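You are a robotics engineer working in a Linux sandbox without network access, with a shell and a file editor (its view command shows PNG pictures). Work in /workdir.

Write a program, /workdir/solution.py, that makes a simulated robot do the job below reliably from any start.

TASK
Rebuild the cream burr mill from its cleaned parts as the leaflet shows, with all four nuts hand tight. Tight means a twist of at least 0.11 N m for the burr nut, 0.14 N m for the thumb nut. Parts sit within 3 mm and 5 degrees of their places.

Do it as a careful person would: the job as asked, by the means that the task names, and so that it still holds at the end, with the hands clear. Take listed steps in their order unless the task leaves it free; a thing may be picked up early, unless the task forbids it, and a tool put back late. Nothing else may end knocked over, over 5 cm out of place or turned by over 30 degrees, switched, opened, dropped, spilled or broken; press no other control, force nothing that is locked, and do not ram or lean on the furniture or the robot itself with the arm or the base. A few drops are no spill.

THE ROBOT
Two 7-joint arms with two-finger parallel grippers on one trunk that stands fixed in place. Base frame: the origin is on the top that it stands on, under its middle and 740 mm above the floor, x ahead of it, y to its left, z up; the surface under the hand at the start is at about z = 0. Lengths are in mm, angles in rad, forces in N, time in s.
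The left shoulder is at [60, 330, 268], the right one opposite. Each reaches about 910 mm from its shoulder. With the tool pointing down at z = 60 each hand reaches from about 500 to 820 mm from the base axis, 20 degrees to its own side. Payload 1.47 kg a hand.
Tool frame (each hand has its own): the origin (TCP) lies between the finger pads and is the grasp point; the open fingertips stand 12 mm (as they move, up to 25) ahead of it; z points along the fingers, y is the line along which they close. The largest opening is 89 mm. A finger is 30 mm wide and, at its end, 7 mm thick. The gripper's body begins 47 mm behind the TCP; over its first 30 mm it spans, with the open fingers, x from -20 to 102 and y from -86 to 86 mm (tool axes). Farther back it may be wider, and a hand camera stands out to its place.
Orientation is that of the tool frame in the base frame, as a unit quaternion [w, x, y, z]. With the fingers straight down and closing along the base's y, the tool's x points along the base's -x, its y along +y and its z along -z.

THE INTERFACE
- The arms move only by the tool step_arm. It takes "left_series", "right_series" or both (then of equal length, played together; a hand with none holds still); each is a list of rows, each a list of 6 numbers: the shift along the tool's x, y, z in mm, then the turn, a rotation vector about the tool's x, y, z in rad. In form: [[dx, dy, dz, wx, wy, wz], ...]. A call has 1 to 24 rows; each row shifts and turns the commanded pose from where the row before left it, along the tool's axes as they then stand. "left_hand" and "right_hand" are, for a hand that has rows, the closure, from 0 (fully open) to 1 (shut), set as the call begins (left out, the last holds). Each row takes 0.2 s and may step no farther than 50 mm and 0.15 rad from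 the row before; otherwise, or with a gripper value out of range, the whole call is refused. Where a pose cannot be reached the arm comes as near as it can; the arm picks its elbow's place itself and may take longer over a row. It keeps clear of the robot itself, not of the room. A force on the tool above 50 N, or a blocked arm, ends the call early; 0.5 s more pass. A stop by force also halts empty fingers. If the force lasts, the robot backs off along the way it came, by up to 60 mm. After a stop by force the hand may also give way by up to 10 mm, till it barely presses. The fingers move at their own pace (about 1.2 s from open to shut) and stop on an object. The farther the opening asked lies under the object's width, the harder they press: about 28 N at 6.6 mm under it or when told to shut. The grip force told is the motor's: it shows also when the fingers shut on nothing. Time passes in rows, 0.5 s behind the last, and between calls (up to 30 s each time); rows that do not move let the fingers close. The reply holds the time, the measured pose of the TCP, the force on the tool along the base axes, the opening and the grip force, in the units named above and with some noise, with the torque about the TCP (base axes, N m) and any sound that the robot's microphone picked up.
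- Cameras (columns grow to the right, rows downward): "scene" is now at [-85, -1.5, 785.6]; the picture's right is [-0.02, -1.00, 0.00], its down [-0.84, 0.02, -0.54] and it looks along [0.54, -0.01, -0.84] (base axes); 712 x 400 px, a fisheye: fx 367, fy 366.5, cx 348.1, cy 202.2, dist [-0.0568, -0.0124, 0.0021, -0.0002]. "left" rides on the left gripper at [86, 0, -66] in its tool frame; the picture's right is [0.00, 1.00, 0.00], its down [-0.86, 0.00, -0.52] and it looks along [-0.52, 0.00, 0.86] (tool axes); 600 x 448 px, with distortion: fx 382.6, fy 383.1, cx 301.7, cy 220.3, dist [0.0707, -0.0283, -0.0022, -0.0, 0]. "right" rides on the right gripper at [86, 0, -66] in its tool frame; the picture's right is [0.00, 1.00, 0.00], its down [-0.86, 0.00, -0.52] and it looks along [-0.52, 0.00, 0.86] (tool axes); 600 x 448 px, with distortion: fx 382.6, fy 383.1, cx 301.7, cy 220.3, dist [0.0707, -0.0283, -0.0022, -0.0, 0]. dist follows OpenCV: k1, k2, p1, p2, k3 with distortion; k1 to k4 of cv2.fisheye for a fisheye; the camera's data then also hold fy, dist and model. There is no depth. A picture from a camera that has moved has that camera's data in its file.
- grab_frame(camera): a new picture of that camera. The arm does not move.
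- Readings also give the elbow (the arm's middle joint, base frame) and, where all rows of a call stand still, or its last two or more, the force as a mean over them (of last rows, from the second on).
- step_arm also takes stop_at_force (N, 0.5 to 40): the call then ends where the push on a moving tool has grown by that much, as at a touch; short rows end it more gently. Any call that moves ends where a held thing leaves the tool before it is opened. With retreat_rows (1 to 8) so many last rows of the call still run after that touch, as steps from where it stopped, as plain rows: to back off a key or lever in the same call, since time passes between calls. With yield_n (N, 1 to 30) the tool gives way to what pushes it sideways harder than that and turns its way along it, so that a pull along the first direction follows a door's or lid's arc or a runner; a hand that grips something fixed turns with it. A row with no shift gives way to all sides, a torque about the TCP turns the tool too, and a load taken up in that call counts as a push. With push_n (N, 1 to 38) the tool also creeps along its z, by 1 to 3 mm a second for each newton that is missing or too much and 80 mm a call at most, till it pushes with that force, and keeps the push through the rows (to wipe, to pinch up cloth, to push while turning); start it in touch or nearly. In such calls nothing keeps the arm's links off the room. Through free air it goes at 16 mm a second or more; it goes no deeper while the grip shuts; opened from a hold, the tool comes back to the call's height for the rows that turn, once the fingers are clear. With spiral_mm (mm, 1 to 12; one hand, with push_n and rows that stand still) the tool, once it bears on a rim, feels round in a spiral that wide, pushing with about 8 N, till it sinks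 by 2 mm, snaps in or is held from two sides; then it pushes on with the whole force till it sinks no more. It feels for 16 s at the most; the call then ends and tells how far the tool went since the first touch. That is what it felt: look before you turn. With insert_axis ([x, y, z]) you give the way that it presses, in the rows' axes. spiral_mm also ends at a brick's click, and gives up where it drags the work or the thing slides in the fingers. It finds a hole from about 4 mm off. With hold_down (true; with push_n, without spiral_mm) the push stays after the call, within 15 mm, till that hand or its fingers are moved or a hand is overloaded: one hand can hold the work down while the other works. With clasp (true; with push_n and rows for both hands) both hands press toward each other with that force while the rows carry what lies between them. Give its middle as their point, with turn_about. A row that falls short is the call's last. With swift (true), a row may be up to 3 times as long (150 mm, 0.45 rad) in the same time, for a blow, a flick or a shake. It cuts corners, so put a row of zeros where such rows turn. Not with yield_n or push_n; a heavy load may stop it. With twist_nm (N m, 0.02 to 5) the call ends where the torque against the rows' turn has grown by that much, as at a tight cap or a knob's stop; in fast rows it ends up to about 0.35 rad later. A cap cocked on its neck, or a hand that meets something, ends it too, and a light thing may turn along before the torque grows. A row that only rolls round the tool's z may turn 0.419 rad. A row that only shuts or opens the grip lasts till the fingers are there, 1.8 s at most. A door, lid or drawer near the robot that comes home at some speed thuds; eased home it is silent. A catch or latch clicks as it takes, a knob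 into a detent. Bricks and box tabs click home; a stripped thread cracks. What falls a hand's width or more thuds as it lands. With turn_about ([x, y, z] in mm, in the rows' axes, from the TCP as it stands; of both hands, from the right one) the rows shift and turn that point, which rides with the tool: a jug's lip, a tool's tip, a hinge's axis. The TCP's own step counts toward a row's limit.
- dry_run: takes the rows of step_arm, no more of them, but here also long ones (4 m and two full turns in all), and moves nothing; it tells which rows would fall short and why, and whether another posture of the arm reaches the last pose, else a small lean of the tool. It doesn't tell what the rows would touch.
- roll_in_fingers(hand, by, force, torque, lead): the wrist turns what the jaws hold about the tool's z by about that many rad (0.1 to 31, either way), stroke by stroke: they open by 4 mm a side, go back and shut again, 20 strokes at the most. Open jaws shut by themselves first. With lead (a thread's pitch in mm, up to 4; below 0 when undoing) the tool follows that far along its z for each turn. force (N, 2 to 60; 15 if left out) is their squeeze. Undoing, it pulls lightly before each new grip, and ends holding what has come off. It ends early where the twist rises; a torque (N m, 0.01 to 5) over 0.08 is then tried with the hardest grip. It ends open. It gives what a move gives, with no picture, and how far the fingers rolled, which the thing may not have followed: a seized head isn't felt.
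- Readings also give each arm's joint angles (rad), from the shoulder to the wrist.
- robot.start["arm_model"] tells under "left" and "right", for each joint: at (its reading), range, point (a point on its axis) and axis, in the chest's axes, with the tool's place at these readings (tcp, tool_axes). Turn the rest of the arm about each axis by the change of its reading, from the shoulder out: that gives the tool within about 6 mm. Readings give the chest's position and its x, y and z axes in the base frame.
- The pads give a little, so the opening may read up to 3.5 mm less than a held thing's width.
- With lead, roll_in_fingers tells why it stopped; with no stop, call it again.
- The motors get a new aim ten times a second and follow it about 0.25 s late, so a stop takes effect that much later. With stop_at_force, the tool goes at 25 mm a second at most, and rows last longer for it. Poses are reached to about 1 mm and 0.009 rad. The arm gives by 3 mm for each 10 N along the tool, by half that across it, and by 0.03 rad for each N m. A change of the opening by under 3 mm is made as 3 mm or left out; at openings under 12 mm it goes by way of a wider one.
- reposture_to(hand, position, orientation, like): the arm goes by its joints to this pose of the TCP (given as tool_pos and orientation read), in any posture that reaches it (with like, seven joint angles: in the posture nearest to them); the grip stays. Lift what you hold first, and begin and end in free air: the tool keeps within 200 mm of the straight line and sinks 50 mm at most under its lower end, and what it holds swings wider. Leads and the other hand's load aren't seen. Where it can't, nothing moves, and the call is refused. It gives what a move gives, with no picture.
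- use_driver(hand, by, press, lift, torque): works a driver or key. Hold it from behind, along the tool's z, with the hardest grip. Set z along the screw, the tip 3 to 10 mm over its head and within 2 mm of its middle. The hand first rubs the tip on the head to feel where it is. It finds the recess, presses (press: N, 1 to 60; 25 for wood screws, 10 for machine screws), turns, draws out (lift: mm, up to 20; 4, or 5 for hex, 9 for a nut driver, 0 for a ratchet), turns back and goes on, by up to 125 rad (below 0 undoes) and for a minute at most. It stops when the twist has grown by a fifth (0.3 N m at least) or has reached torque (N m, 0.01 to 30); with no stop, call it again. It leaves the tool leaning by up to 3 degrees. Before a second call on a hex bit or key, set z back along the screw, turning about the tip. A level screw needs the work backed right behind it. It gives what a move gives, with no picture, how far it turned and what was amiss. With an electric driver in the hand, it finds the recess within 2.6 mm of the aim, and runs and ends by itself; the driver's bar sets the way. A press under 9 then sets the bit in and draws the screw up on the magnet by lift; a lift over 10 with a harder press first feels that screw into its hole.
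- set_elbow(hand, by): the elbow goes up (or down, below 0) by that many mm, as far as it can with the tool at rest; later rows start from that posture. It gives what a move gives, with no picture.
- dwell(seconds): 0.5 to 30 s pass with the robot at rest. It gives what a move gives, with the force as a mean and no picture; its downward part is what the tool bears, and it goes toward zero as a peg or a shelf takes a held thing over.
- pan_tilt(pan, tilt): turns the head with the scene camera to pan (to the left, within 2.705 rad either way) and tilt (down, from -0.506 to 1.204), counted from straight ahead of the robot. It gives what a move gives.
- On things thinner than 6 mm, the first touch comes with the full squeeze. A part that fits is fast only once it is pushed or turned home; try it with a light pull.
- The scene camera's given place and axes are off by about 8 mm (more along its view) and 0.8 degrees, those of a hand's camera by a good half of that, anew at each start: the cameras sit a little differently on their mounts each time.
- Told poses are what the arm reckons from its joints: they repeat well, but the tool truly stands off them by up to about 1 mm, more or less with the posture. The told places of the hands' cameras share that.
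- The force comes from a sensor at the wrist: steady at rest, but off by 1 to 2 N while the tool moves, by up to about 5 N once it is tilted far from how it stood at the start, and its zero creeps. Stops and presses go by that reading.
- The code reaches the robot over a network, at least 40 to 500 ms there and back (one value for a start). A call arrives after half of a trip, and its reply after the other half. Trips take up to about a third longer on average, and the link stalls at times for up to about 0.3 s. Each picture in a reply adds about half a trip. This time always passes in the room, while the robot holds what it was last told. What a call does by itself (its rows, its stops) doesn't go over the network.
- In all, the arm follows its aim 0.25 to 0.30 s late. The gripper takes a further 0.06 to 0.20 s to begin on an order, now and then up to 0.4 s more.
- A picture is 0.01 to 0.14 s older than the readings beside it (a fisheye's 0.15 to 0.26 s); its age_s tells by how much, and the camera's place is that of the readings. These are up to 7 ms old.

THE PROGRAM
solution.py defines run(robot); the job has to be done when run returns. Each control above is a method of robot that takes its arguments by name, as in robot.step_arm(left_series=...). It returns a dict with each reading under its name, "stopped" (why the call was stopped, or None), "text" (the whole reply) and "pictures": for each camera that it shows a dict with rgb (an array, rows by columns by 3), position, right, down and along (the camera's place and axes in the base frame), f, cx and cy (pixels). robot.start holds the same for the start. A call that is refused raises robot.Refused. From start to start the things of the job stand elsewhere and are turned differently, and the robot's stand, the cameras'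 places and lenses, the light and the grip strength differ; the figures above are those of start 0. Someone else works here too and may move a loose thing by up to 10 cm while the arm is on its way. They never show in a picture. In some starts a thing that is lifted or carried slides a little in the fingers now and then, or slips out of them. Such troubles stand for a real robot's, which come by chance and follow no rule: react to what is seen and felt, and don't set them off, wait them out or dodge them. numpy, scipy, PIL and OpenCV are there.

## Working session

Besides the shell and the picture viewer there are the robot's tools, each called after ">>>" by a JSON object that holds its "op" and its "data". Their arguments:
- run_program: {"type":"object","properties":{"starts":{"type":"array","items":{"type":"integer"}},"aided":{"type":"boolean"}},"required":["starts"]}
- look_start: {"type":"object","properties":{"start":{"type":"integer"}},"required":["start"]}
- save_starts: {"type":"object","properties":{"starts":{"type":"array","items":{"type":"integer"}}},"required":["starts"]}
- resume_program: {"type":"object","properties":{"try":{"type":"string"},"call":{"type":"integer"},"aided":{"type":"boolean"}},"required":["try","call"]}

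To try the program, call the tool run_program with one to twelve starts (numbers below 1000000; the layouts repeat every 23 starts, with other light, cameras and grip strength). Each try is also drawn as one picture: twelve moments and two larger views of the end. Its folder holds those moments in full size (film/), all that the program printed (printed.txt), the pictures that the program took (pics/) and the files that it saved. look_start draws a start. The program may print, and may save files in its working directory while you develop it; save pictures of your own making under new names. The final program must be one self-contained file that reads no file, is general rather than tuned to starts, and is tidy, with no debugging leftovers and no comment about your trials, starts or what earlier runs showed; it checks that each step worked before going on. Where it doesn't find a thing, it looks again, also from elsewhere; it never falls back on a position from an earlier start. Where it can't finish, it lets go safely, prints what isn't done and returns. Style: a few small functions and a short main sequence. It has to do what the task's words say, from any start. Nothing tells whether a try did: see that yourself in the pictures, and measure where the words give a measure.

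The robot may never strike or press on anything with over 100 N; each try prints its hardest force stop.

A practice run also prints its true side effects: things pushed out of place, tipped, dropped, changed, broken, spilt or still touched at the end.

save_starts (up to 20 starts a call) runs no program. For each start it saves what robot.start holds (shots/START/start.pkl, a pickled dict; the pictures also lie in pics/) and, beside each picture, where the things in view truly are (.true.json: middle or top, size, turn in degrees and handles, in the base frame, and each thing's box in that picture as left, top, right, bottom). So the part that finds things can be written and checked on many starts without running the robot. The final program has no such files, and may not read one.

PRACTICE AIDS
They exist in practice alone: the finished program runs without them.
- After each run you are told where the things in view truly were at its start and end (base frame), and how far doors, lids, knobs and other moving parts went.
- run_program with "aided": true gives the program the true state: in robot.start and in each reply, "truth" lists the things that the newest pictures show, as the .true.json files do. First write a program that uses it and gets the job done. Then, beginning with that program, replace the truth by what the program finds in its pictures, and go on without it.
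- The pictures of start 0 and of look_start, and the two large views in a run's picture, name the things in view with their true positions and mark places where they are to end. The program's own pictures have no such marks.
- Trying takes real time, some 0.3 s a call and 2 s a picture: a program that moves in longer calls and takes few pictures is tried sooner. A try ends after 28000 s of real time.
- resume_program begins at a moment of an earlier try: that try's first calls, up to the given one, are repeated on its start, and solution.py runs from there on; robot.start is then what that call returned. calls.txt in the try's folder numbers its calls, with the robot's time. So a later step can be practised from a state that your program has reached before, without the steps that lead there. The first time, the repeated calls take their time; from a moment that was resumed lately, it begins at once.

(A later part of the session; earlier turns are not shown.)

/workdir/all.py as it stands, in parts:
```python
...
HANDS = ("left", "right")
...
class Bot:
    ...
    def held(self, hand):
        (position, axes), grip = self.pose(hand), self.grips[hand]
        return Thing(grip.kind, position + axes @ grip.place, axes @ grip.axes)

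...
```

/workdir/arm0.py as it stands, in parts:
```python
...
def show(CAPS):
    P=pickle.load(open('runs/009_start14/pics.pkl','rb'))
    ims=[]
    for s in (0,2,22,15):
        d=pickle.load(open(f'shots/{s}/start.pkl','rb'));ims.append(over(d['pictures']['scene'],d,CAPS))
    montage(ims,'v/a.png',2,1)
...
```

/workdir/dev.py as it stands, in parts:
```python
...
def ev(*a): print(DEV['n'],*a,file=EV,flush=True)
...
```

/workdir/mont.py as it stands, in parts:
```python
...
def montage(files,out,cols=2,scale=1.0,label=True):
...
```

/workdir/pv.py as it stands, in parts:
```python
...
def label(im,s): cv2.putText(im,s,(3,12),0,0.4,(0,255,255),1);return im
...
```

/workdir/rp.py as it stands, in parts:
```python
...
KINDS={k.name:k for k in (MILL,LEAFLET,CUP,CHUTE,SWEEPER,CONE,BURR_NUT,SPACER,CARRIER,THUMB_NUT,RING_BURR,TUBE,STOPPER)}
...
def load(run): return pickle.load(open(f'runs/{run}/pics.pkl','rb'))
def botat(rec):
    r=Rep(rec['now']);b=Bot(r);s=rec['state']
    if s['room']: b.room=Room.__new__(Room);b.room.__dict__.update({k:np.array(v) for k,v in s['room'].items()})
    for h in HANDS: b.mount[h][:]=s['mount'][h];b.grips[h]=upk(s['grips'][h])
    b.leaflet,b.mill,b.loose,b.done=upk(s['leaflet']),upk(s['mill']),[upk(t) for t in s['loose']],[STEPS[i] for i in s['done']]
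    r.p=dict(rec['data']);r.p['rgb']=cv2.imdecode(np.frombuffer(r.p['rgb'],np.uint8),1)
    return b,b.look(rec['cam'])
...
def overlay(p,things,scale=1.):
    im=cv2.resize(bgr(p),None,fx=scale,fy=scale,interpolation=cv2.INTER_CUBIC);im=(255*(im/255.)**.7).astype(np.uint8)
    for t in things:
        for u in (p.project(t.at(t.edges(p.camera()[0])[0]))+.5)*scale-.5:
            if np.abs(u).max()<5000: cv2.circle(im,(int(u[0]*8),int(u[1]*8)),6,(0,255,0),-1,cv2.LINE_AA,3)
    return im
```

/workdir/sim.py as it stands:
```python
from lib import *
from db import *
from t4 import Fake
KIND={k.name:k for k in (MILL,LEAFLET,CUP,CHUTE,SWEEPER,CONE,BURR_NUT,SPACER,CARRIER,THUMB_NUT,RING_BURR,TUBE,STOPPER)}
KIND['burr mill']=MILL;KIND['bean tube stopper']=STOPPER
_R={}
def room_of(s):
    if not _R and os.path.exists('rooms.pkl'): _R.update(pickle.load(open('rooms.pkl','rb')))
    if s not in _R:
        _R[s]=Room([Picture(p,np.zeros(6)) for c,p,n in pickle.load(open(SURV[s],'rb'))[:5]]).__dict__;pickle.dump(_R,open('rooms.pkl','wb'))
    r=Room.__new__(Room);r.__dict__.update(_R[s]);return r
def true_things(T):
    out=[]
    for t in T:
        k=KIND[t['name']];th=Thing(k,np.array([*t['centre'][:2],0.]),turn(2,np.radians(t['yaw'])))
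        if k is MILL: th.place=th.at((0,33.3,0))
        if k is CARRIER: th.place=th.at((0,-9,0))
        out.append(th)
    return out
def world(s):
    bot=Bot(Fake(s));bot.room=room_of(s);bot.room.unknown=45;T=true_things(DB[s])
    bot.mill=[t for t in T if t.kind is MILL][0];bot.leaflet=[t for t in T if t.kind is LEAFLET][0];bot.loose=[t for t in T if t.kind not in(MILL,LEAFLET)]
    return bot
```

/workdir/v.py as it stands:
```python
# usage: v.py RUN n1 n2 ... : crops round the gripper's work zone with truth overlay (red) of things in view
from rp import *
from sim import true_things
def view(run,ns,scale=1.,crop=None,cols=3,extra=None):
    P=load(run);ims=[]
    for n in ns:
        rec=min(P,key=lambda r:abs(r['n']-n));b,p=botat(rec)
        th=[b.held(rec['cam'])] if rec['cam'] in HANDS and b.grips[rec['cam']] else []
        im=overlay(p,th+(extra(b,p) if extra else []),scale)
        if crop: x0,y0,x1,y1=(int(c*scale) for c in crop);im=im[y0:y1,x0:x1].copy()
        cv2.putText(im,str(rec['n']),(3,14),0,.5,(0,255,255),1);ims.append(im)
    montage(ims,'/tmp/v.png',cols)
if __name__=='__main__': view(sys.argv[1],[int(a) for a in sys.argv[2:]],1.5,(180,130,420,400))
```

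```bash
cd /workdir
for s in 4 10; do echo == $s; grep -n "STEP 2" runs/038_start$s/ev.txt | head -2; awk '/STEP 2 /{c++} c==1' runs/038_start$s/ev.txt | cut -c1-150 | head -36; done; grep -h "mount" runs/038_start*/ev.txt | cut -c1-90
```

```text
== 4
30:130 STEP 2 sweeper wheel t=215 real=239
71:216 STEP 2 sweeper wheel t=356 real=403
130 STEP 2 sweeper wheel t=215 real=239
130  take left pitch 0.3 cost 1.7 [ 72.4 -55.3]
133   spot 2.4 e(0.3,-0.7,0.0) 0.48/1.00 c0.86
136   spot 0.4 e(0.7,-0.9,0.0) 0.41/1.00 c0.77
139   spot 0.3 e(1.0,-0.8,0.0) 0.41/0.91 c0.74
142  took 17.6 22.2 [ 0.8 -0.3 -0.4]
152   grip [-0.4 -0.8  0.2] t1 e(-0.2,1.0,0.4) TILT1 0.53/0.76
155   lower 0.127219218371188 F [1.1 0.5 0.1]
157  take left pitch 0.0 cost 0.2 [261.6 114.5]
161   spot 1.7 e(-0.0,0.6,0.0) 0.55/1.00 c0.98
163   spot 0.3 e(0.1,0.8,0.0) 0.46/0.97 c0.93
166   spot 0.7 e(0.2,1.5,0.0) 0.43/0.79 c0.81
169  took 18.0 23.6 [ 0.2 -0.3 -0.5]
174   grip [-0.4 -0.2 -0.3] t1 e(0.3,0.2,0.3) TILT1 0.55/0.70
174   mill [2.7 0.2 0. ] e(1.4,-0.3,0.0) y0.2 0.69/0.72 seat [0.  0.  0.2]
177   grip [-0.2 -0.   0. ] t0 e(-0.0,0.7,-0.6) 0.56/0.70
177   mill [-0.2  0.1  0. ] e(1.2,-0.2,0.0) y0.2 0.67/0.71 seat [0.  0.  0.2]
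180   lower [  0.   -0.1 169.6] F [0.8 0.3 0.1]
182   lower [ -1.3  -0.4 124.5] F [0.4 0.2 0.8]
183   grip [-0.2  0.1  4.7] t0 e(-0.8,0.7,4.2) 0.17/0.64
183   x sink it does not go in
185   grip [-0.2 -0.1 -5. ] t0 e(-0.6,0.6,-1.0) 0.55/0.70
185   mill [-0.5  0.   0. ] e(0.7,-0.1,0.0) y0.2 0.69/0.71 seat [0.  0.  0.2]
188   grip [ 0.  -0.5  0.2] t0 e(-1.1,-0.2,-0.3) 0.56/0.70
188   mill [-0.4 -0.6  0. ] e(0.3,-0.8,0.0) y0.2 0.67/0.71 seat [0.  0.  0.4]
190   lower [ -0.    0.4 168.5] F [0.7 0.4 0.4]
192   lower [ -0.8   0.2 124.1] F [1.1 0.4 0.8]
193   grip [-0.2  0.1  4.6] t0 e(-1.0,0.2,3.7) 0.20/0.64
193   x sink it does not go in
195   grip [ 0.1  0.1 -4.7] t0 e(-1.3,0.2,-0.7) 0.58/0.70
195   mill [0.3 0.5 0. ] e(0.6,-0.3,0.0) y0.3 0.67/0.72 seat [0.  0.  0.6]
198   grip [0.  0.1 0. ] t0 e(-0.6,0.2,-0.6) 0.57/0.69
198   mill [0.2 0.  0. ] e(0.8,-0.3,0.0) y0.3 0.68/0.72 seat [0.  0.  0.6]
201   lower [ -0.   -0.1 169.3] F [0.9 0.5 0. ]
203   lower [ -1.1  -0.1 124.2] F [1.  0.4 0.3]
204   grip [2.2 0.4 0.1] t12 e(1.5,1.0,-0.7) 0.18/0.70
== 10
74:192 STEP 2 sweeper wheel t=418 real=452
106:249 STEP 2 sweeper wheel t=530 real=566
192 STEP 2 sweeper wheel t=418 real=452
192  take left pitch 0.0 cost 0.4 [399.9 457.2]
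199   spot 1.8 e(-0.9,-0.1,0.0) 0.51/1.00 c0.89
201   spot 0.3 e(-0.7,-0.2,0.0) 0.43/0.98 c0.82
204   spot 0.1 e(-0.7,-0.3,0.0) 0.39/0.80 c0.93
207  took 18.0 25.4 [-0.6 -0.3 -0.2]
214   grip [-0.3 -0.2  0.1] t0 e(-0.9,0.5,-0.5) 0.56/0.69
214   mill [-3.4  0.1  0. ] e(-1.9,1.2,0.0) y0.3 0.62/0.72 seat [ 0.   0.  -0.3]
216   grip [-0.2  0.2 -0.3] t0 e(-0.8,0.7,-0.5) 0.57/0.69
216   mill [0.2 0.2 0. ] e(-1.7,1.3,0.0) y0.3 0.60/0.72 seat [ 0.   0.  -0.5]
219   lower [  0.3   0.7 157. ] F [ 0.1 -0.3  0.4]
221   lower [  0.6   0.1 124. ] F [ 0.2 -0.2  0.9]
222   grip [-0.1  0.1  4.6] t1 e(-1.3,1.1,3.6) 0.18/0.65
222   x sink it does not go in
224   grip [ 0.3  0.1 -3.8] t1 e(-0.5,0.8,0.6) 0.57/0.69
224   mill [0.1 0.  0. ] e(-1.5,1.4,0.0) y0.3 0.65/0.72 seat [ 0.   0.  -0.2]
226   grip [-0.4 -0.3  0.3] t0 e(-1.4,0.7,0.9) TILT1 0.56/0.68
226   mill [-0.2  0.1  0. ] e(-1.7,1.4,0.0) y0.3 0.56/0.72 seat [ 0.   0.  -0.2]
229   lower [  0.1  -0.3 125.5] F [ 0.1 -0.6  0.8]
230   grip [ 2.1 -0.7  0.3] t12 e(0.3,-0.2,0.8) 0.21/0.71
230   x sink it does not go in
232   grip [-1.9  1.  -1.1] t0 e(-0.8,0.6,-0.4) TILT1 0.59/0.70
232   mill [0.1 0.2 0. ] e(-1.7,1.6,0.0) y0.3 0.62/0.73 seat [ 0.   0.  -0.4]
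234   grip [ 0.1  0.1 -0. ] t0 e(-0.3,1.0,-0.3) 0.58/0.69
234   mill [ 0.2 -0.   0. ] e(-1.5,1.6,0.0) y0.3 0.60/0.72 seat [ 0.   0.  -0.4]
237   lower [  0.3   0.1 124.3] F [ 0.1 -0.7  0.9]
238   grip [ 1.3 -0.7  0.6] t9 e(0.2,-0.2,-0.1) 0.20/0.69
238   x sink it does not go in
239   x fit it does not go in
239   x carry_out it does not go in
245   grip [-1.3  0.9 -0.6] t9 e(-1.7,1.3,4.1) TILT9 0.58/0.69
247   lower -1.037226357149784 F [-0.1 -0.6  1.4]
62 mount left [ 0.6 -0.1  3.3] [ 1.6 -0.7 -4.8]
62 mount right [-1.9 -6.4 -8.6] [1.3 1.2 7.2]
59 mount left [ 0.  -1.6 -6.6] [ 1.1 -0.2 -6.1]
59 mount right [ 1.9 -0.4  3.4] [2.1 0.3 2.2]
54 mount left [-1.5 -6.8 -6.6] [1.2 0.3 7.6]
54 mount right [-3.6 -2.2 -0.1] [ 1.2 -0.5 -2.2]
63 mount left [-4.2 -0.3 -2. ] [0.2 3.3 8.4]
63 mount right [-1.   1.9 -0.2] [-0.   3.1  5.5]
57 mount left [-6.5 -2.7  6.2] [-0.7  3.6  2.7]
67 mount right [ 3.   4.3 -9.2] [-0.6  1.2  1.3]
53 mount left [-1.1 -0.3 -2.1] [-0.7  1.4  4.6]
63 mount right [-2.8  0.6 -9.1] [-0.5  0.6  5.4]
61 mount left [-4.4 -2.8 -3.2] [ 1.5 -1.8 -5. ]
61 mount right [ 3.7 -6.5 -7.2] [ 1.1 -0.5  3.5]
49 mount left [ 1.9  0.6 -2.2] [  0.9  -0.2 -16.2]
55 mount right [-1.1  2.1 -2.3] [-0.6 -1.7  5.7]
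56 mount left [ 2.3  6.  -8.9] [-0.9  1.4  0.4]
56 mount right [-1.8  2.4  0.2] [-0.7  1.7  7.9]
60 mount left [-2.3  5.7  3.6] [-1.   1.3  1.3]
60 mount right [-6.   0.1 -4.9] [-0.4  0.7  6. ]
50 mount left [ 0.8 -1.6  0.8] [1.8 0.7 5.4]
54 mount right [ 3.2  3.2 -7.2] [-1.3 -1.   3.8]
50 mount left [-2.4  2.5 -7.3] [ 0.3 -0.2 -4.9]
57 mount right [ 1.2 -2.7  4.2] [-0.9 -7.  -7.2]
```

```bash
cd /workdir && show(){ echo == $1 step $2; awk -v S="STEP $2 " 'index($0,S){c++} /STEP/&&!index($0,S)&&c{exit} c' runs/038_start$1/ev.txt | grep -v "spot\|took" | cut -c1-120 | head -$3; }; show 6 1 40; show 9 1 50; show 10 1 34
```

```text
== 6 step 1
123 STEP 1 chute t=184 real=181
123  take left pitch 0.0 cost 2.1 [275.7 362.3]
149   grip [ 0.4 -0.   2.4] t0 e(-0.2,-1.3,2.4) y-0.7 0.45/0.41
149   mill [ 1.2 -0.2  0. ] e(0.7,-1.8,0.0) y-0.1 0.51/0.32 seat [0.  0.  0.3]
152   grip [ 0.5  0.1 -0.6] t0 e(0.6,-0.2,1.8) y-0.2 0.61/0.41
152   mill [-0.1  0.5  0. ] e(0.6,-1.4,0.0) y-0.0 0.47/0.33 seat [0. 0. 1.]
156   lower [  0.1 -80.1  99.9] F [-0.2  1.   0. ]
158   lower [ -1.5 -82.7  76.8] F [ 1.  -0.9  0.7]
159   grip [0.4 0.  1.5] t1 e(-0.2,-1.0,3.4) y-0.3 TILT1 0.47/0.41
159   x sink it does not go in
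161   grip [ 0.2  0.2 -0.2] t0 e(-0.1,-0.3,2.8) y-0.7 0.55/0.41
161   mill [-1.4 -0.   0. ] e(1.2,-1.4,0.0) y-0.2 0.35/0.39 seat [0.  0.  1.5]
163   grip [ 0.1 -0.2 -0.2] t0 e(-0.2,-0.2,2.4) y0.1 0.55/0.41
163   mill [-0.9 -0.2  0. ] e(0.3,-1.5,0.0) y-0.2 0.46/0.36 seat [0.  0.  1.9]
167   lower [  0.6 -80.6 101.2] F [-0.1  0.1 -0.1]
169   lower [ -2.1 -82.4  77.1] F [0.1 1.  0.8]
171   lower [ -3.6 -86.7  76.8] F [-2.6 -5.9  0.5]
172   grip [0.6 0.2 1.7] t1 e(0.2,-1.2,2.5) y-0.3 0.45/0.39
172   x sink it does not go in
174   grip [ 0.3  0.  -0.2] t1 e(0.6,-0.3,2.6) y-0.6 TILT1 0.50/0.39
174   mill [-4.5 -0.7  0. ] e(2.5,-1.2,0.0) y-0.2 0.46/0.43 seat [0.  0.  0.7]
177   grip [ 0.1  0.2 -0.2] t0 e(-0.1,-0.1,2.6) y-0.7 0.55/0.39
177   mill [-0.2  0.1  0. ] e(2.3,-0.9,0.0) y-0.4 0.43/0.34 seat [0. 0. 1.]
181   lower [ -0.4 -81.8  90.3] F [-0.1 -0.1  0.7]
183   lower [ -3.4 -83.3  89.5] F [ 0.7 -0.2 -0.2]
185   lower [ -2.8 -82.9  89.7] F [-0.1  0.1  0.8]
186   grip [0.4 0.  0.6] t1 e(0.3,-0.4,15.2) y-0.8 TILT1 0.34/0.38
186   x sink it does not go in
187   x fit it does not go in
187   x carry_out it does not go in
194   grip [ 0.2 -0.  -9.4] t0 e(0.9,-0.3,5.5) y-1.2 TILT1 0.37/0.43
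196   lower 5.464968638493239 F [0.1 0.  0.3]
198 STEP 1 chute t=368 real=403
198  take left pitch 0.0 cost 0.0 [480. 255.]
219   grip [-0.7 -0.3  1.1] t0 e(1.0,0.1,1.1) y0.6 0.45/0.41
219   mill [-2.4 -0.1  0. ] e(0.7,-1.6,0.0) y-0.2 0.47/0.37 seat [0. 0. 1.]
222   grip [-0.5 -0.1  0.5] t0 e(0.6,-0.8,1.7) y0.1 0.58/0.41
222   mill [-0.1  0.3  0. ] e(0.6,-1.2,0.0) y-0.2 0.46/0.33 seat [0.  0.  1.3]
226   lower [ -0.4 -79.8  99.9] F [0.1 1.3 0.4]
228   lower [ -1.8 -79.2  76.9] F [-0.1  0.   0.6]
== 9 step 1
119 STEP 1 chute t=211 real=267
119  take right pitch 0.0 cost 0.1 [430.7 171.5]
135   grip [-0.1 -0.1 -1.1] t0 e(-2.2,1.4,-0.4) y-0.8 0.44/0.41
135   mill [-0.5 -0.6  0. ] e(-0.4,-0.3,0.0) y0.6 0.46/0.32 seat [0.  0.  0.9]
140   grip [ 0.  -0.1 -0.3] t0 e(-2.6,2.4,-1.7) y-0.3 0.45/0.42
140   mill [0.3 0.2 0. ] e(-0.1,-0.1,0.0) y0.5 0.42/0.34 seat [0.  0.  2.1]
144   grip [ 0.  -0.   0.1] t0 e(-1.6,2.0,-1.0) y-0.4 0.43/0.42
144   mill [0.4 0.2 0. ] e(0.3,0.1,0.0) y0.5 0.41/0.34 seat [0.  0.  1.8]
147   grip [0.1 0.1 0.1] t0 e(-2.7,2.6,-0.8) y-0.2 0.46/0.43
147   mill [-0.  -0.1  0. ] e(0.3,-0.0,0.0) y0.5 0.40/0.34 seat [0.  0.  2.5]
151   grip [-0.  -0.1 -0. ] t0 e(-2.5,2.3,-0.7) y0.2 0.46/0.41
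151   mill [-0.2 -0.   0. ] e(0.1,-0.0,0.0) y0.6 0.41/0.33 seat [0.  0.  1.7]
153   grip [0.  0.  0.2] t0 e(-2.4,2.3,-0.3) y-0.2 0.45/0.43
153   mill [-0.1 -0.1  0. ] e(0.1,-0.1,0.0) y0.6 0.37/0.33 seat [0.  0.  2.5]
156   x fit the mill's front was not felt
156   x carry_out the mill's front was not felt
161   grip [-0.1 -0.  -0.1] t0 e(0.0,3.6,-0.8) y0.1 0.46/0.41
164   lower -0.9578952185561462 F [0.5 0.2 0.5]
166 STEP 1 chute t=287 real=343
166  take right pitch 0.0 cost 0.0 [490. 185.]
181   grip [ 0.9 -0.8  0.3] t2 e(-0.5,1.1,-0.5) y0.4 0.46/0.43
181   mill [-0.2  0.6  0. ] e(-0.2,0.4,0.0) y0.5 0.46/0.32 seat [0.  0.  1.4]
184   grip [-0.   0.   0.2] t0 e(-0.7,1.2,1.0) y-0.4 TILT2 0.44/0.43
184   mill [ 0.3 -0.2  0. ] e(0.1,0.2,0.0) y0.6 0.38/0.35 seat [0.  0.  2.3]
188   lower [  0.3 -79.   91.8] F [0.1 0.2 0.6]
190   lower [ -0.4 -78.5  90.7] F [0.2 0.7 0.5]
192   lower [ -2.  -79.5  74.9] F [0.8 0.7 0.6]
193   grip [ 0.5 -0.4  3.1] t3 e(-0.3,0.5,4.0) y0.4 TILT2 0.48/0.41
193   x sink it does not go in
195   grip [ 0.1 -0.2  0.1] t3 e(-0.2,1.6,3.8) y0.4 TILT2 0.52/0.41
195   mill [ 0.2 -1.   0. ] e(0.1,-0.0,0.0) y0.9 0.37/0.37 seat [0.  0.  1.9]
197   grip [-0.1 -0.1  0.2] t0 e(0.8,-0.3,4.1) y-0.3 TILT1 0.51/0.40
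197   mill [ 0.4 -0.2  0. ] e(0.5,-0.3,0.0) y0.8 0.38/0.35 seat [0.  0.  2.5]
201   lower [  0.4 -79.7  79.7] F [-0.4  1.3  0.5]
203   lower [ -1.6 -80.6  78. ] F [-0.2  0.6  0.4]
205   lower [ -1.1 -80.7  77.8] F [0.5 0.3 0.2]
206   grip [-0.6  0.8  1. ] t2 e(0.0,0.6,3.8) y0.0 TILT1 0.64/0.29
206   x sink it does not go in
208   grip [-0.  -0.2  0.3] t2 e(-0.0,1.1,3.7) y-0.1 TILT1 0.64/0.30
208   mill [-0.3 -1.2  0. ] e(-0.2,0.1,0.0) y-0.1 0.37/0.37 seat [0.  0.  1.8]
210   grip [-0. -0. -0.] t0 e(-0.1,0.3,3.3) y-0.2 TILT1 0.70/0.30
210   mill [ 0.2 -0.   0. ] e(-0.0,0.1,0.0) y-0.2 0.39/0.34 seat [0.  0.  2.6]
214   lower [  0.5 -79.5  79.8] F [0.5 0.1 0.6]
216   lower [ -0.5 -79.   77.6] F [0.4 0.3 0.4]
218   lower [  1.3 -80.3  76.2] F [-0.1 -4.5  2.9]
219   grip [ 0.2 -0.   2.9] t1 e(0.2,-0.3,4.2) y0.0 TILT2 0.60/0.22
219   x sink it does not go in
220   x fit it does not go in
220   x carry_out it does not go in
223   grip [-0.1  0.2 -0.2] t0 e(0.2,-0.8,3.5) y0.0 0.60/0.22
== 10 step 1
86 STEP 1 chute t=153 real=151
86  take right pitch 0.0 cost 0.4 [260.2 169.6]
103   grip [0.2 0.1 2.1] t0 e(0.1,0.4,2.9) y-0.4 0.48/0.42
103   mill [-0.3 -0.2  0. ] e(2.0,1.4,0.0) y-0.4 0.47/0.34 seat [0.  0.  1.1]
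108   grip [-0.   0.   0.3] t0 e(0.6,0.0,2.5) y0.0 0.47/0.42
108   mill [-0.3 -0.1  0. ] e(1.6,1.4,0.0) y-0.4 0.45/0.34 seat [0.  0.  1.5]
112   lower [  0.3 -81.2  78.5] F [-0.2 -0.1  0.9]
114   lower [  2.9 -82.5  77.4] F [-0.2  0.3  0.4]
116   lower [  3.9 -82.7  76.9] F [ 1.7  3.5 -0.3]
117   grip [-0.3  0.   2.6] t3 e(0.3,0.3,4.5) y-0.7 TILT1 0.46/0.36
117   x sink it does not go in
119   grip [-0.3  0.   0.2] t3 e(-0.4,-0.1,4.3) y-0.3 TILT1 0.49/0.37
119   mill [-2.9 -1.2  0. ] e(-0.1,1.3,0.0) y0.1 0.42/0.40 seat [0.  0.  1.4]
121   grip [-0.2 -0.   0.1] t0 e(-1.2,-0.4,4.8) y-0.8 TILT1 0.55/0.36
121   mill [-0.3 -0.2  0. ] e(-0.4,1.2,0.0) y0.0 0.45/0.34 seat [0.  0.  1.8]
126   lower [  0.3 -80.9  80.6] F [1.1 0.3 1. ]
128   lower [  3.1 -81.5  79.2] F [0.  0.  0.8]
130   lower [  4.2 -82.   78.1] F [0.3 0.5 0.6]
131   grip [ 0.  -0.   1.4] t3 e(-0.3,0.7,4.5) y0.1 TILT2 0.42/0.30
131   x sink it does not go in
133   grip [1.1 0.2 0.4] t6 e(0.3,-0.1,5.0) y0.3 TILT2 0.59/0.30
133   mill [-0.6 -1.4  0. ] e(0.2,0.9,0.0) y-0.5 0.42/0.39 seat [0.  0.  1.3]
135   grip [ 0.1 -0.1  0.2] t0 e(-0.4,0.4,6.6) y-0.1 TILT4 0.57/0.30
135   mill [0.1 0.1 0. ] e(0.3,1.0,0.0) y-0.5 0.44/0.32 seat [0.  0.  1.6]
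140   lower [ -1.1 -81.6 107.5] F [1.  0.8 0.1]
142   lower [  0.1 -80.4  80.3] F [-0.2  0.   0.7]
144   lower [  4.9 -82.   78.9] F [0.5 0.2 0.2]
145   grip [1.  0.4 0.6] t7 e(0.8,1.1,5.5) y0.6 TILT2 0.53/0.30
145   x sink it does not go in
146   x fit it does not go in
146   x carry_out it does not go in
151   grip [-0.   0.1  0.1] t0 e(-0.8,0.7,6.6) y-0.2 TILT4 0.63/0.30
153   lower 6.08444925827159 F [-0.2  0.1  0.7]
154 STEP 1 chute t=350 real=389
```

```bash
cd /workdir && cat > show.sh <<'E'
#!/bin/bash
# show.sh RUN step nlines [grep -v pattern]
echo == $1 step $2; awk -v S="STEP $2 " 'index($0,S){c++} /STEP/&&!index($0,S)&&c{exit} c' runs/$1/ev.txt | grep -v "${4:-spot\|took}" | cut -c1-${W:-120} | head -$3
E
chmod +x show.sh; cat > lg.sh <<'E'
#!/bin/bash
# lg.sh RUN from to
awk -v a=$2 -v b=$3 '$1>=a && $1<=b' runs/$1/log.txt | grep -v grab_frame | sed "s/q \[[^]]*\]//; s/step_arm//; s/_series'//; s/'//g; s/the force on the tool changed by as much as was asked.*/touch/; s/stop_at_force/sf/" | cut -c1-${W:-200}
E
chmod +x lg.sh; ./show.sh 038_start6 4 30; ./show.sh 038_start9 4 26; ./show.sh 038_start8 3 30;  ./show.sh 038_start9 3 24
```

```text
== 038_start6 step 4
367 STEP 4 burr nut t=670 real=773
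367  take left pitch 0.3 cost 0.5 [159.4 513.5]
383   grip [0.1 0.2 0.2] t0 e(-0.1,-0.3,0.7) 0.67/0.49
385   lower 0.05358652772192585 F [-0.1  0.  -0.2]
387  take left pitch 0.0 cost 0.5 [240. 495.]
406   grip [ 0.3 -0.   0.3] t1 e(-0.4,-0.5,0.7) TILT1 0.39/0.51
406   mill [0.6 0.8 0. ] e(0.6,-0.6,0.0) y-0.8 0.51/0.61 seat [0.  0.  1.5]
409   grip [ 0.4 -0.1  0.6] t0 e(-0.2,0.0,0.8) 0.41/0.52
409   mill [-0.  0.  0.] e(0.5,-0.6,0.0) y-0.7 0.52/0.62 seat [0. 0. 2.]
411   lower [ -0.2   0.1 171. ] F [-0.2 -0.3 -0.3]
413   lower [  0.2   0.1 167.6] F [ 0.3 -0.3 -0.2]
414   grip [-0.2 -0.   1.8] t0 e(0.8,-0.6,2.4) 0.50/0.49
414   x sink it does not go in
418   x fit it does not go in
418   x carry_out it does not go in
581 survey 41 pics, missing ['burr nut']
581 STEP 4 burr nut t=962 real=1058
581   x carry_out it is not to be seen
725 survey 39 pics, missing ['burr nut']
725 STEP 4 burr nut t=1163 real=1228
725   x carry_out it is not to be seen
875 survey 37 pics, missing ['burr nut']
875 STEP 4 burr nut t=1375 real=1401
875   x carry_out it is not to be seen
1031 survey 41 pics, missing ['burr nut']
1031 STEP 4 burr nut t=1590 real=1583
1031   x carry_out it is not to be seen
1182 survey 38 pics, missing ['burr nut']
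1182 STEP 4 burr nut t=1810 real=1767
1182   x carry_out it is not to be seen
== 038_start9 step 4
549 STEP 4 burr nut t=1078 real=1305
549  take right pitch 0.0 cost 1.2 [142.2 -28.2]
571   grip [-0.1  0.5  0.8] t0 e(0.8,-1.0,0.7) 0.42/0.48
571   mill [ 0.2 -0.3  0. ] e(1.3,0.6,0.0) y0.6 0.48/0.63 seat [0.  0.  1.9]
573   grip [-0.1  0.5  0.5] t0 e(0.2,0.0,0.9) 0.45/0.49
573   mill [-0.   0.1  0. ] e(1.3,0.7,0.0) y0.6 0.45/0.61 seat [0.  0.  2.5]
575   lower [ -0.4  -0.1 171.2] F [ 0.9 -1.   0. ]
577   lower [ -0.7   0.2 167.7] F [1.1 0.  0. ]
578   grip [0.1 0.1 1.5] t0 e(0.3,0.2,2.2) 0.54/0.43
578   x sink it does not go in
580   grip [-0.1  0.   0.1] t0 e(0.3,0.9,2.5) 0.53/0.44
580   mill [0. 0. 0.] e(1.3,0.7,0.0) y0.6 0.46/0.61 seat [0.  0.  2.1]
582   grip [0.  0.  0.1] t0 e(0.7,0.2,3.0) 0.50/0.43
582   mill [-0.1 -0.1  0. ] e(1.2,0.7,0.0) y0.6 0.47/0.61 seat [0.  0.  2.6]
584   lower [ -0.4   0.1 169.4] F [ 0.7 -0.2  0. ]
586   lower [ -0.2   0.4 169.1] F [ 0.7 -0.2 -0.2]
588   lower [  0.    0.9 167.8] F [ 0.4  2.2 -0.6]
589   grip [ 0.1 -0.1  2. ] t2 e(0.3,0.9,2.7) 0.44/0.42
589   x sink it does not go in
591   grip [-0.   0.1 -0.3] t1 e(-0.2,1.3,2.4) 0.49/0.41
591   mill [-0.2 -0.1  0. ] e(1.0,0.6,0.0) y0.6 0.46/0.63 seat [0.  0.  2.1]
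593   grip [ 0.  0. -0.] t0 e(-0.1,1.0,3.1) TILT1 0.46/0.41
593   mill [-0.   0.2  0. ] e(1.0,0.8,0.0) y0.6 0.46/0.61 seat [0.  0.  2.5]
595   lower [ -0.1   0.4 169.6] F [ 0.7 -0.5  0.2]
597   lower [ -0.2   0.6 169.4] F [ 0.9 -0.4  0.2]
599   lower [  0.    0.7 168.6] F [1.  0.3 0.3]
== 038_start8 step 3
142 STEP 3 cone burr t=285 real=330
142  take left pitch 0.3 cost 1.2 [-38.8 148.6]
169   grip [-0.3 -0.2  0.2] t0 e(2.6,0.8,-0.0) 0.35/0.75
171   lower 0.3672215718898997 F [-0.4  0.8  0.8]
173  take right pitch 0.0 cost 1.6 [-257.5   32.5]
221   grip [ 0.3 -0.2  5.1] t0 e(1.7,4.3,4.6) 0.39/0.65
221   mill [0.1 0.7 0. ] e(0.6,-0.1,0.0) y0.3 0.56/0.57 seat [0.  0.  0.9]
224   grip [ 0.1 -0.1  0.2] t0 e(1.1,4.7,5.2) 0.31/0.63
224   mill [ 0.1 -0.2  0. ] e(0.7,-0.4,0.0) y0.2 0.53/0.57 seat [0.  0.  1.1]
227   lower [ -0.2  -0.2 176.1] F [-0.2 -0.4  1.2]
229   lower [  4.5   2.8 145.3] F [-0.1 -0.3  0.5]
231   lower [  5.2   2.2 145.1] F [-0.3 -0.6  1.2]
232   grip [-0.3 -0.   0.6] t1 e(1.4,5.0,4.7) 0.24/0.61
232   x sink it does not go in
234   grip [-0.  -0.1  0.2] t1 e(1.0,4.6,6.1) 0.29/0.61
234   mill [ 0.3 -0.1  0. ] e(0.1,-0.4,0.0) y0.2 0.53/0.56 seat [0.  0.  0.8]
236   grip [ 0.1 -0.  -0. ] t0 e(0.7,4.7,5.4) TILT1 0.35/0.61
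236   mill [ 0.2 -0.   0. ] e(0.3,-0.5,0.0) y0.2 0.54/0.56 seat [0.  0.  1.4]
239   lower [ -0.1  -0.5 176.4] F [-0.3 -0.3  1.2]
241   lower [  5.4   2.6 147.4] F [-0.4  0.   1.1]
243   lower [  5.2   2.3 147.3] F [-0.5 -0.2  1.1]
244   grip [ 0.   0.1 -0.1] t1 e(1.2,5.1,5.2) 0.24/0.61
244   x sink it does not go in
246   grip [ 0.  -0.1 -0.2] t1 e(1.6,5.1,5.2) 0.33/0.61
246   mill [0.4 0.2 0. ] e(0.6,-0.2,0.0) y0.2 0.55/0.57 seat [0.  0.  0.7]
249   grip [-0.  -0.1  0.1] t0 e(1.1,4.5,5.1) TILT1 0.36/0.62
249   mill [-0.1 -0.1  0. ] e(0.5,-0.4,0.0) y0.1 0.52/0.56 seat [0. 0. 1.]
252   lower [  0.1  -0.7 176.5] F [-1.  -0.3  1.8]
254   lower [  5.1   2.4 146. ] F [-1.2 -0.1  2.8]
256   lower [  5.3   2.5 146.7] F [-1.  -0.1 -0.1]
== 038_start9 step 3
460 STEP 3 cone burr t=918 real=1077
460  take right pitch 0.0 cost 0.3 [359.  180.4]
481   grip [-0.1  0.3  0. ] t0 e(0.5,-2.7,0.0) 0.19/0.69
481   mill [-0.1 -0.2  0. ] e(0.9,0.4,0.0) y0.6 0.49/0.62 seat [0.  0.  1.8]
483   grip [0.  0.2 0.1] t0 e(0.6,-2.2,-0.0) 0.20/0.68
483   mill [0. 0. 0.] e(0.9,0.5,0.0) y0.6 0.46/0.60 seat [0.  0.  2.4]
485   lower [  0.5   0.3 171.1] F [ 0.7 -0.5  0. ]
487   lower [ -1.2  -1.5 164.4] F [0.8 0.  0.1]
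489   lower [ -1.1  -1.8 163.7] F [ 0.7 -0.4 -0.3]
490   grip [ 0.1  0.  -0. ] t2 e(1.1,-3.9,4.7) TILT16 0.21/0.66
490   x sink it does not go in
492   grip [-0.   0.   0.2] t2 e(1.0,-3.9,4.3) TILT16 0.22/0.66
492   mill [-0.2 -0.1  0. ] e(0.7,0.4,0.0) y0.7 0.48/0.63 seat [0.  0.  1.8]
494   grip [-0. -0. -0.] t0 e(1.7,-4.0,6.3) TILT18 0.21/0.66
494   mill [ 0.1 -0.   0. ] e(0.8,0.4,0.0) y0.6 0.43/0.60 seat [0.  0.  2.1]
496   lower [  0.2  -0.2 167.7] F [ 0.2 -1.4 -0.1]
498   lower [ -1.2  -1.8 163.9] F [ 0.9 -0.4  0.1]
500   lower [ -1.   -1.7 163. ] F [ 1.1 -0.7 -0.2]
501   grip [ 0.3 -0.1  0.5] t2 e(1.2,-2.9,4.5) TILT14 0.18/0.65
501   x sink it does not go in
503   grip [-0.1 -0.1  0.2] t2 e(1.6,-3.2,5.0) TILT14 0.17/0.66
503   mill [0.3 0.1 0. ] e(1.1,0.5,0.0) y0.7 0.47/0.63 seat [0. 0. 2.]
505   grip [-0.2 -0.1  0.3] t0 e(1.1,-2.9,6.0) TILT15 0.21/0.65
505   mill [-0.1  0.2  0. ] e(1.0,0.7,0.0) y0.6 0.41/0.60 seat [0.  0.  2.6]
```

```bash
cd /workdir && python3 - <<'E'
from v import *
import v
ims=[]
for run,ns in (('038_start6',(149,152,159)),('038_start9',(135,147,184)),('038_start10',(103,108,117))):
    P=load(run)
    for n in ns:
        k=[i for i,r in enumerate(P) if r['n']==n][0];b,p=botat(P[k]);b2,_=botat(P[k+1]);b.grips=b2.grips;b.mill=b2.mill
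        im=overlay(p,[b.held(P[k]['cam']),b.mill] if n not in (149,135,103) else [],1.8)[int(150*1.8):int(400*1.8),int(170*1.8):int(430*1.8)].copy();ims.append(label(im,run[4:]+' '+str(n)))
montage(ims,'/tmp/v.png',3)
E
```

```text
(no output)
```

View /tmp/v.png

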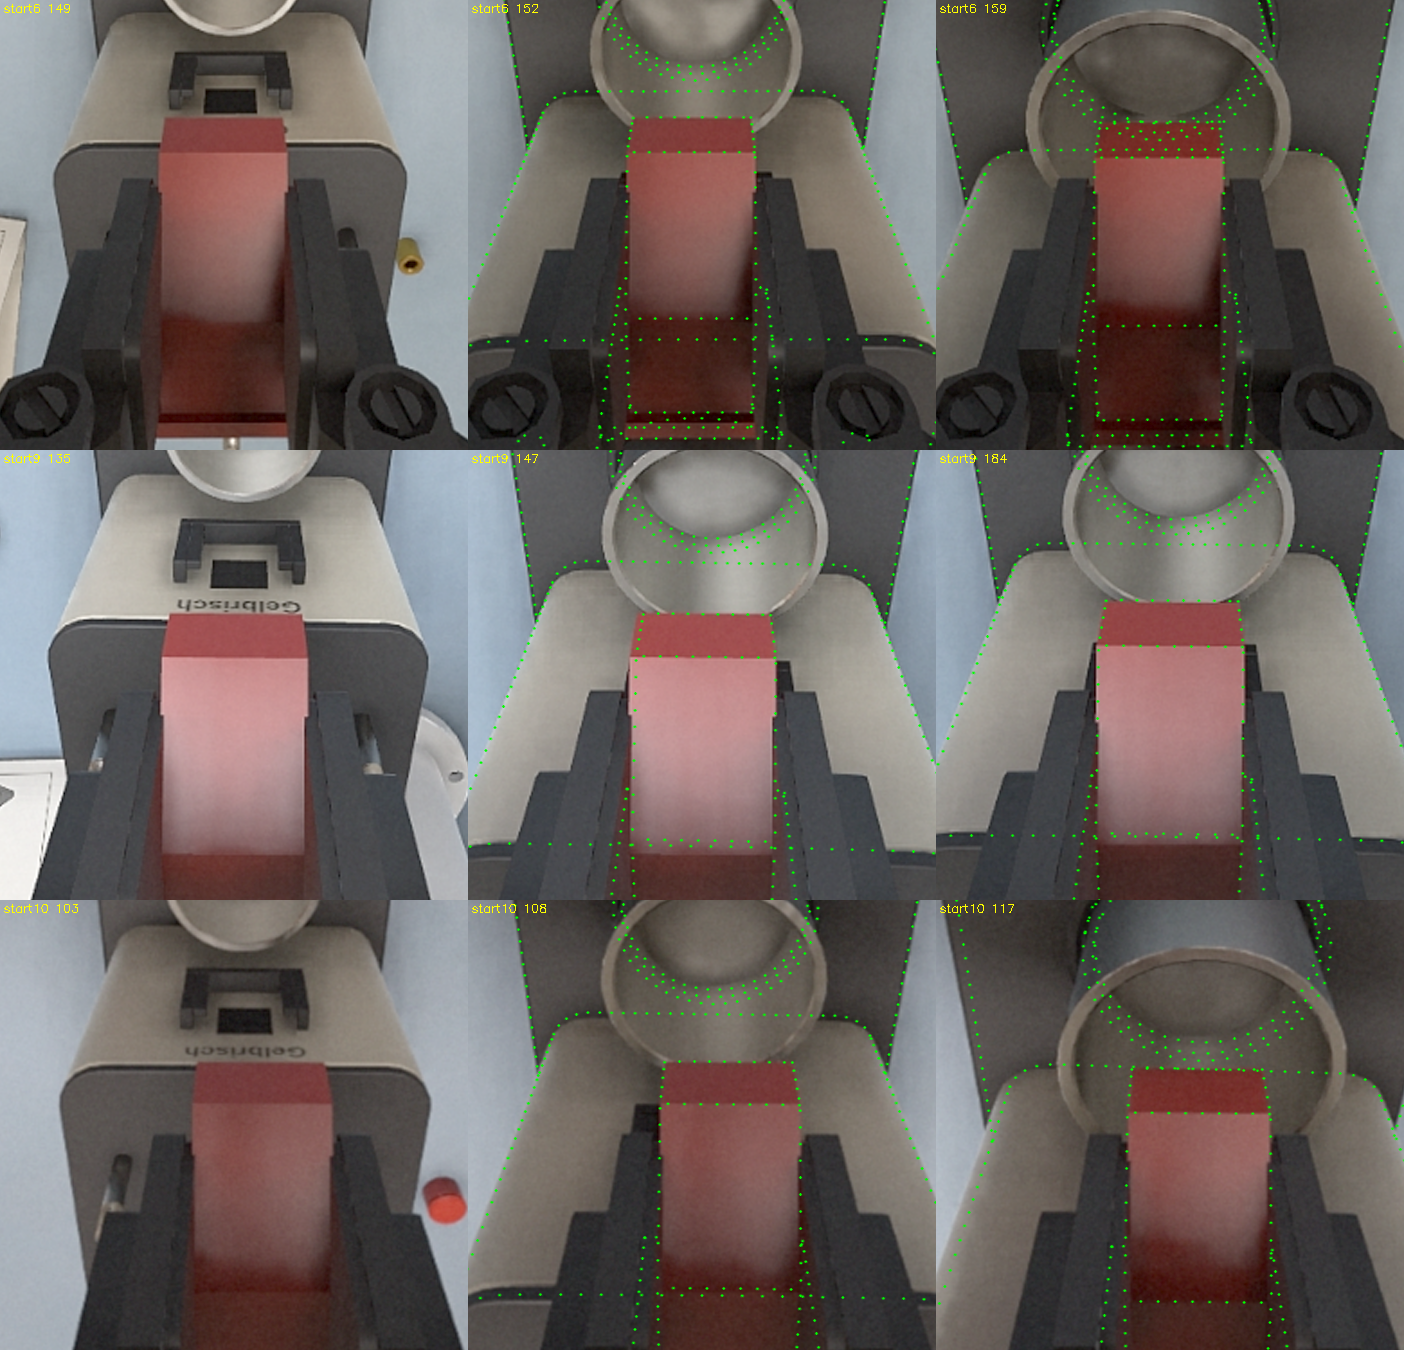

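```bash
cd /workdir
./show.sh 038_start1 1 9 zzz; ./lg.sh 038_start1 96 112 | head -14; ./show.sh 038_start5 0 12 zzz; for s in 3 7 11; do tail -32 runs/038_start$s/ev.txt | grep -v "^ \|^Trace\|^Attr\|^$\|TRUTH" | tail -7 | cut -c1-150; done
```

```text
== 038_start1 step 1
87 STEP 1 chute t=131 real=164
87  take left pitch 0.3 cost 2.1 [  50.2 -231.5]
91   spot 0.5 e(-0.8,-1.0,0.0) y0.6 0.56/1.00 c0.69
94   spot 0.4 e(-0.9,-0.6,0.0) y0.5 0.53/1.00 c0.75
95 ! step_arm left hand out of reach, approached as far as the arm can: row 1 (row 1: the arm would meet the robot's bod
96 ! step_arm left hand out of reach, approached as far as the arm can: row 1 (row 1: the arm would meet the robot's bod
97   x take the hand does not get there
97   x carry_out the hand does not get there
101 STEP 1 chute t=152 real=181
96 144.2  {left: (4, [-0.35, -0.14, 30.24, 0.0, -0.0, -0.0]), sf: 6} [  65.6 -223.7   69.8] F [-1.  -0.1  0.3] Tz 0.03 gap 39.5 0.1  left hand out of reach, approached as far as the arm can: row 1 (ro
97 146.4  {left: (2, [0.15, 0.01, -37.88, 0.0, 0.0, 0.0]), sf: 10} [  75.1 -218.3  106.1] F [-1.1  0.1 -0.3] Tz 0.03 gap 39.5 0.0  
98 148.1  {left: (1, [0.0, 0.0, 0.0, 0.0, 0.0, 0.0]), left_hand: 0.0} [  74.9 -218.6  106.2] F [-0.8 -0.3  0.2] Tz 0.0 gap 88.9 0.0  
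99 149.7 reposture_to {hand: left} [ 135.8 -180.   155.9] F [-0.7 -0.4 -0.3] Tz 0.03 gap 88.9 0.1  
100 151.9 reposture_to {hand: left} [ 159.2 -163.2  329.4] F [ 0.  -0.3  0. ] Tz 0.01 gap 88.9 0.0  
102 155.0  {left: (1, [0.0, 0.0, 0.0, 0.0, 0.0, 0.0]), left_hand: 0.550561797752809} [ 159.2 -163.4  329.1] F [-0.3 -0.2 -0.2] Tz 0.02 gap 40.0 0.0  
103 157.2 reposture_to {hand: left} [ 125.2 -178.6  215.8] F [-0.4  0.  -0.1] Tz 0.02 gap 40.0 0.0  
104 159.0 reposture_to {hand: left} [  73.6 -218.9  106.2] F [-0.9  0.3 -0.5] Tz 0.03 gap 40.0 0.1  
106 161.5  {left: (4, [0.27, 0.55, 36.91, 0.0, -0.0, -0.01]), sf: 6} [  65.3 -223.5   74.3] F [-1.1 -0.3  0.2] Tz 0.02 gap 40.0 0.1  left hand out of reach, approached as far as the arm can: row 4 (ro
107 162.3  {left: (1, [-0.05, 0.33, 3.63, -0.0, 0.0, -0.01]), sf: 6} [  65.7 -223.6   74.6] F [-1.1 -0.1  0.5] Tz 0.02 gap 40.0 0.0  left hand out of reach, approached as far as the arm can: row 1 (ro
108 164.3  {left: (2, [0.0, 0.08, -33.0, 0.0, 0.0, 0.0]), sf: 10} [  74.2 -219.2  105.7] F [-0.9 -0.4  0. ] Tz 0.0 gap 40.0 0.0  
109 166.0  {left: (1, [0.0, 0.0, 0.0, 0.0, 0.0, 0.0]), left_hand: 0.0} [  74.2 -218.9  105.4] F [-1.3 -0.2 -0.2] Tz 0.01 gap 88.9 0.0  
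110 168.2 reposture_to {hand: left} [ -63.  -104.3  229.4] F [-0.5 -0.1  0.2] Tz 0.03 gap 88.9 0.0  
111 169.7 reposture_to {hand: left} [ 162.9 -237.4  329.5] F [-0.5 -0.2 -0.7] Tz 0.04 gap 88.9 0.1  
== 038_start5 step 0
133 STEP 0 dosing cup t=203 real=264
133  take right pitch 0.0 cost 0.1 [120.2  89.3]
137   spot 0.4 e(-0.6,-0.0,0.0) 0.61/1.00 c0.61
139   spot 0.4 e(-0.4,-0.3,0.0) 0.53/1.00 c0.39
143   spot 0.3 e(-0.3,-0.6,0.0) 0.51/1.00 c0.43
146  took 52.9 27.1 [ 0.2 -0.3  0.3]
153   grip [-0.5  0.5  0.9] t1 e(-0.1,0.5,1.5) TILT1 0.63/0.76
153   mill [-0.9  0.5  0. ] e(-1.3,1.0,0.0) y0.0 0.47/0.49 seat [0.  0.  0.6]
155 ! step_arm right hand out of reach, approached as far as the arm can: row 4 (row 4: the arm would meet the other arm
156 ! step_arm right hand out of reach, approached as far as the arm can: row 1 (row 1: the arm would meet the other arm
157   x fit the hand does not get there
157   x carry_out the hand does not get there
356  take left pitch 0.0 cost 0.4 [ 325.2 -300. ]
363   spot 0.7 e(-0.5,-0.1,0.0) 0.63/1.00 c0.43
365   spot 0.6 e(-0.1,0.4,0.0) 0.65/1.00 c0.27
368   spot 0.3 e(-0.3,0.5,-0.0) 0.52/1.00 c0.19
371 ! step_arm stopped in row 2 (left hand): the held thing left the tool
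373 Traceback (most recent call last):
373 END real=790 cpu=32
203  take right pitch 0.0 cost 0.2 [513.8 -73.7]
208   spot 0.7 e(-1.5,-0.9,0.0) 0.39/1.00 c0.90
210   spot 0.5 e(-1.3,-0.5,0.0) 0.35/1.00 c0.97
214   spot 0.7 e(-2.0,-0.5,0.0) 0.26/1.00 c0.89
217 ! step_arm stopped in row 2 (right hand): the held thing left the tool
219 Traceback (most recent call last):
219 END real=402 cpu=38
415  take right pitch 0.0 cost 0.0 [260.  25.]
418   spot 0.2 e(0.2,1.2,0.0) 0.60/1.00 c0.48
420   spot 0.3 e(-0.1,1.4,0.0) 0.54/1.00 c0.25
423   spot 0.2 e(-0.0,1.2,0.0) 0.38/1.00 c0.11
426 ! step_arm stopped in row 3 (right hand): the held thing left the tool
428 Traceback (most recent call last):
428 END real=850 cpu=35
```

```bash
cd /workdir && cat > bench.py <<'E'
# held sequences from aided runs: (run, hand, kind, [records]) with true in-hand pose
from rp import *
import glob,os
TN={'stopper':'bean tube stopper','mill':'burr mill'}
def truth_of(rec,kind,near):
    c=[x for x in rec['now'].get('truth') or [] if x['name']==TN.get(kind.name,kind.name)]
    return min(c,key=lambda x:np.linalg.norm(np.array(x['centre'])-near)) if c else None
def sequences(run):
    P=load(run);out=[];cur={}
    for i,r in enumerate(P):
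        h=r['cam']
        if h not in HANDS: continue
        if r['tag']=='take': cur[h]=[r];out.append(cur[h])
        elif r['tag']=='check_grip' and h in cur and r['state']['grips'][h]: cur[h].append(r)
    return [s for s in out if len(s)>1]
def pose(rec,h):
    n=rec['now'];w,x,y,z=n[h+'_orientation'];return np.array(n[h+'_tool_pos']),Rotation.from_quat([x,y,z,w]).as_matrix()
if __name__=='__main__':
  for run in sorted(glob.glob('runs/'+sys.argv[1]+'_*')):
    run=os.path.basename(run)
    for s in sequences(run):
        h=s[0]['cam'];k=KINDS[s[1]['state']['grips'][h][0]];L=[]
        for r in s[:3]:
            p,a=pose(r,h);t=truth_of(r,k,p)
            if t: L.append((r['n'],(np.array(t['centre'])-p)@a,t['tilt'],r['now'][h+'_finger_gap']))
        if len(L)>1 and np.abs(L[1][1]-L[0][1]).max()>1.5 or len(L)>1 and L[1][2]>1: print(run,k.name,[(n,np.round(c-L[0][1],1).tolist(),t,g) for n,c,t,g in L])
    print(run,len(sequences(run)))
E
python3 bench.py 038
```

```text
038_start0 dosing cup [(76, [0.0, 0.0, 0.0], 0, 53.2), (85, [-0.5, 1.3, 3.8], 1, 52.8), (88, [-0.5, 1.2, 3.5], 0, 52.8)]
038_start0 20
038_start1 1
038_start10 chute [(97, [0.0, 0.0, 0.0], 0, 22.0), (103, [1.6, 0.3, 0.8], 0, 22.0), (108, [2.1, 0.8, 0.1], 0, 22.0)]
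038_start10 9
038_start11 10
038_start12 17
038_start3 8
038_start4 9
038_start5 4
038_start6 chute [(275, [0.0, 0.0, 0.0], 0, 22.0), (284, [0.4, 1.6, -0.3], 0, 22.0), (287, [0.0, 1.4, 0.2], 0, 22.0)]
038_start6 9
038_start7 chute [(149, [0.0, 0.0, 0.0], 0, 22.1), (160, [-0.3, 1.1, 0.7], 3, 22.1), (165, [-0.6, 1.2, 0.7], 1, 22.1)]
038_start7 3
038_start8 5
038_start9 11
```

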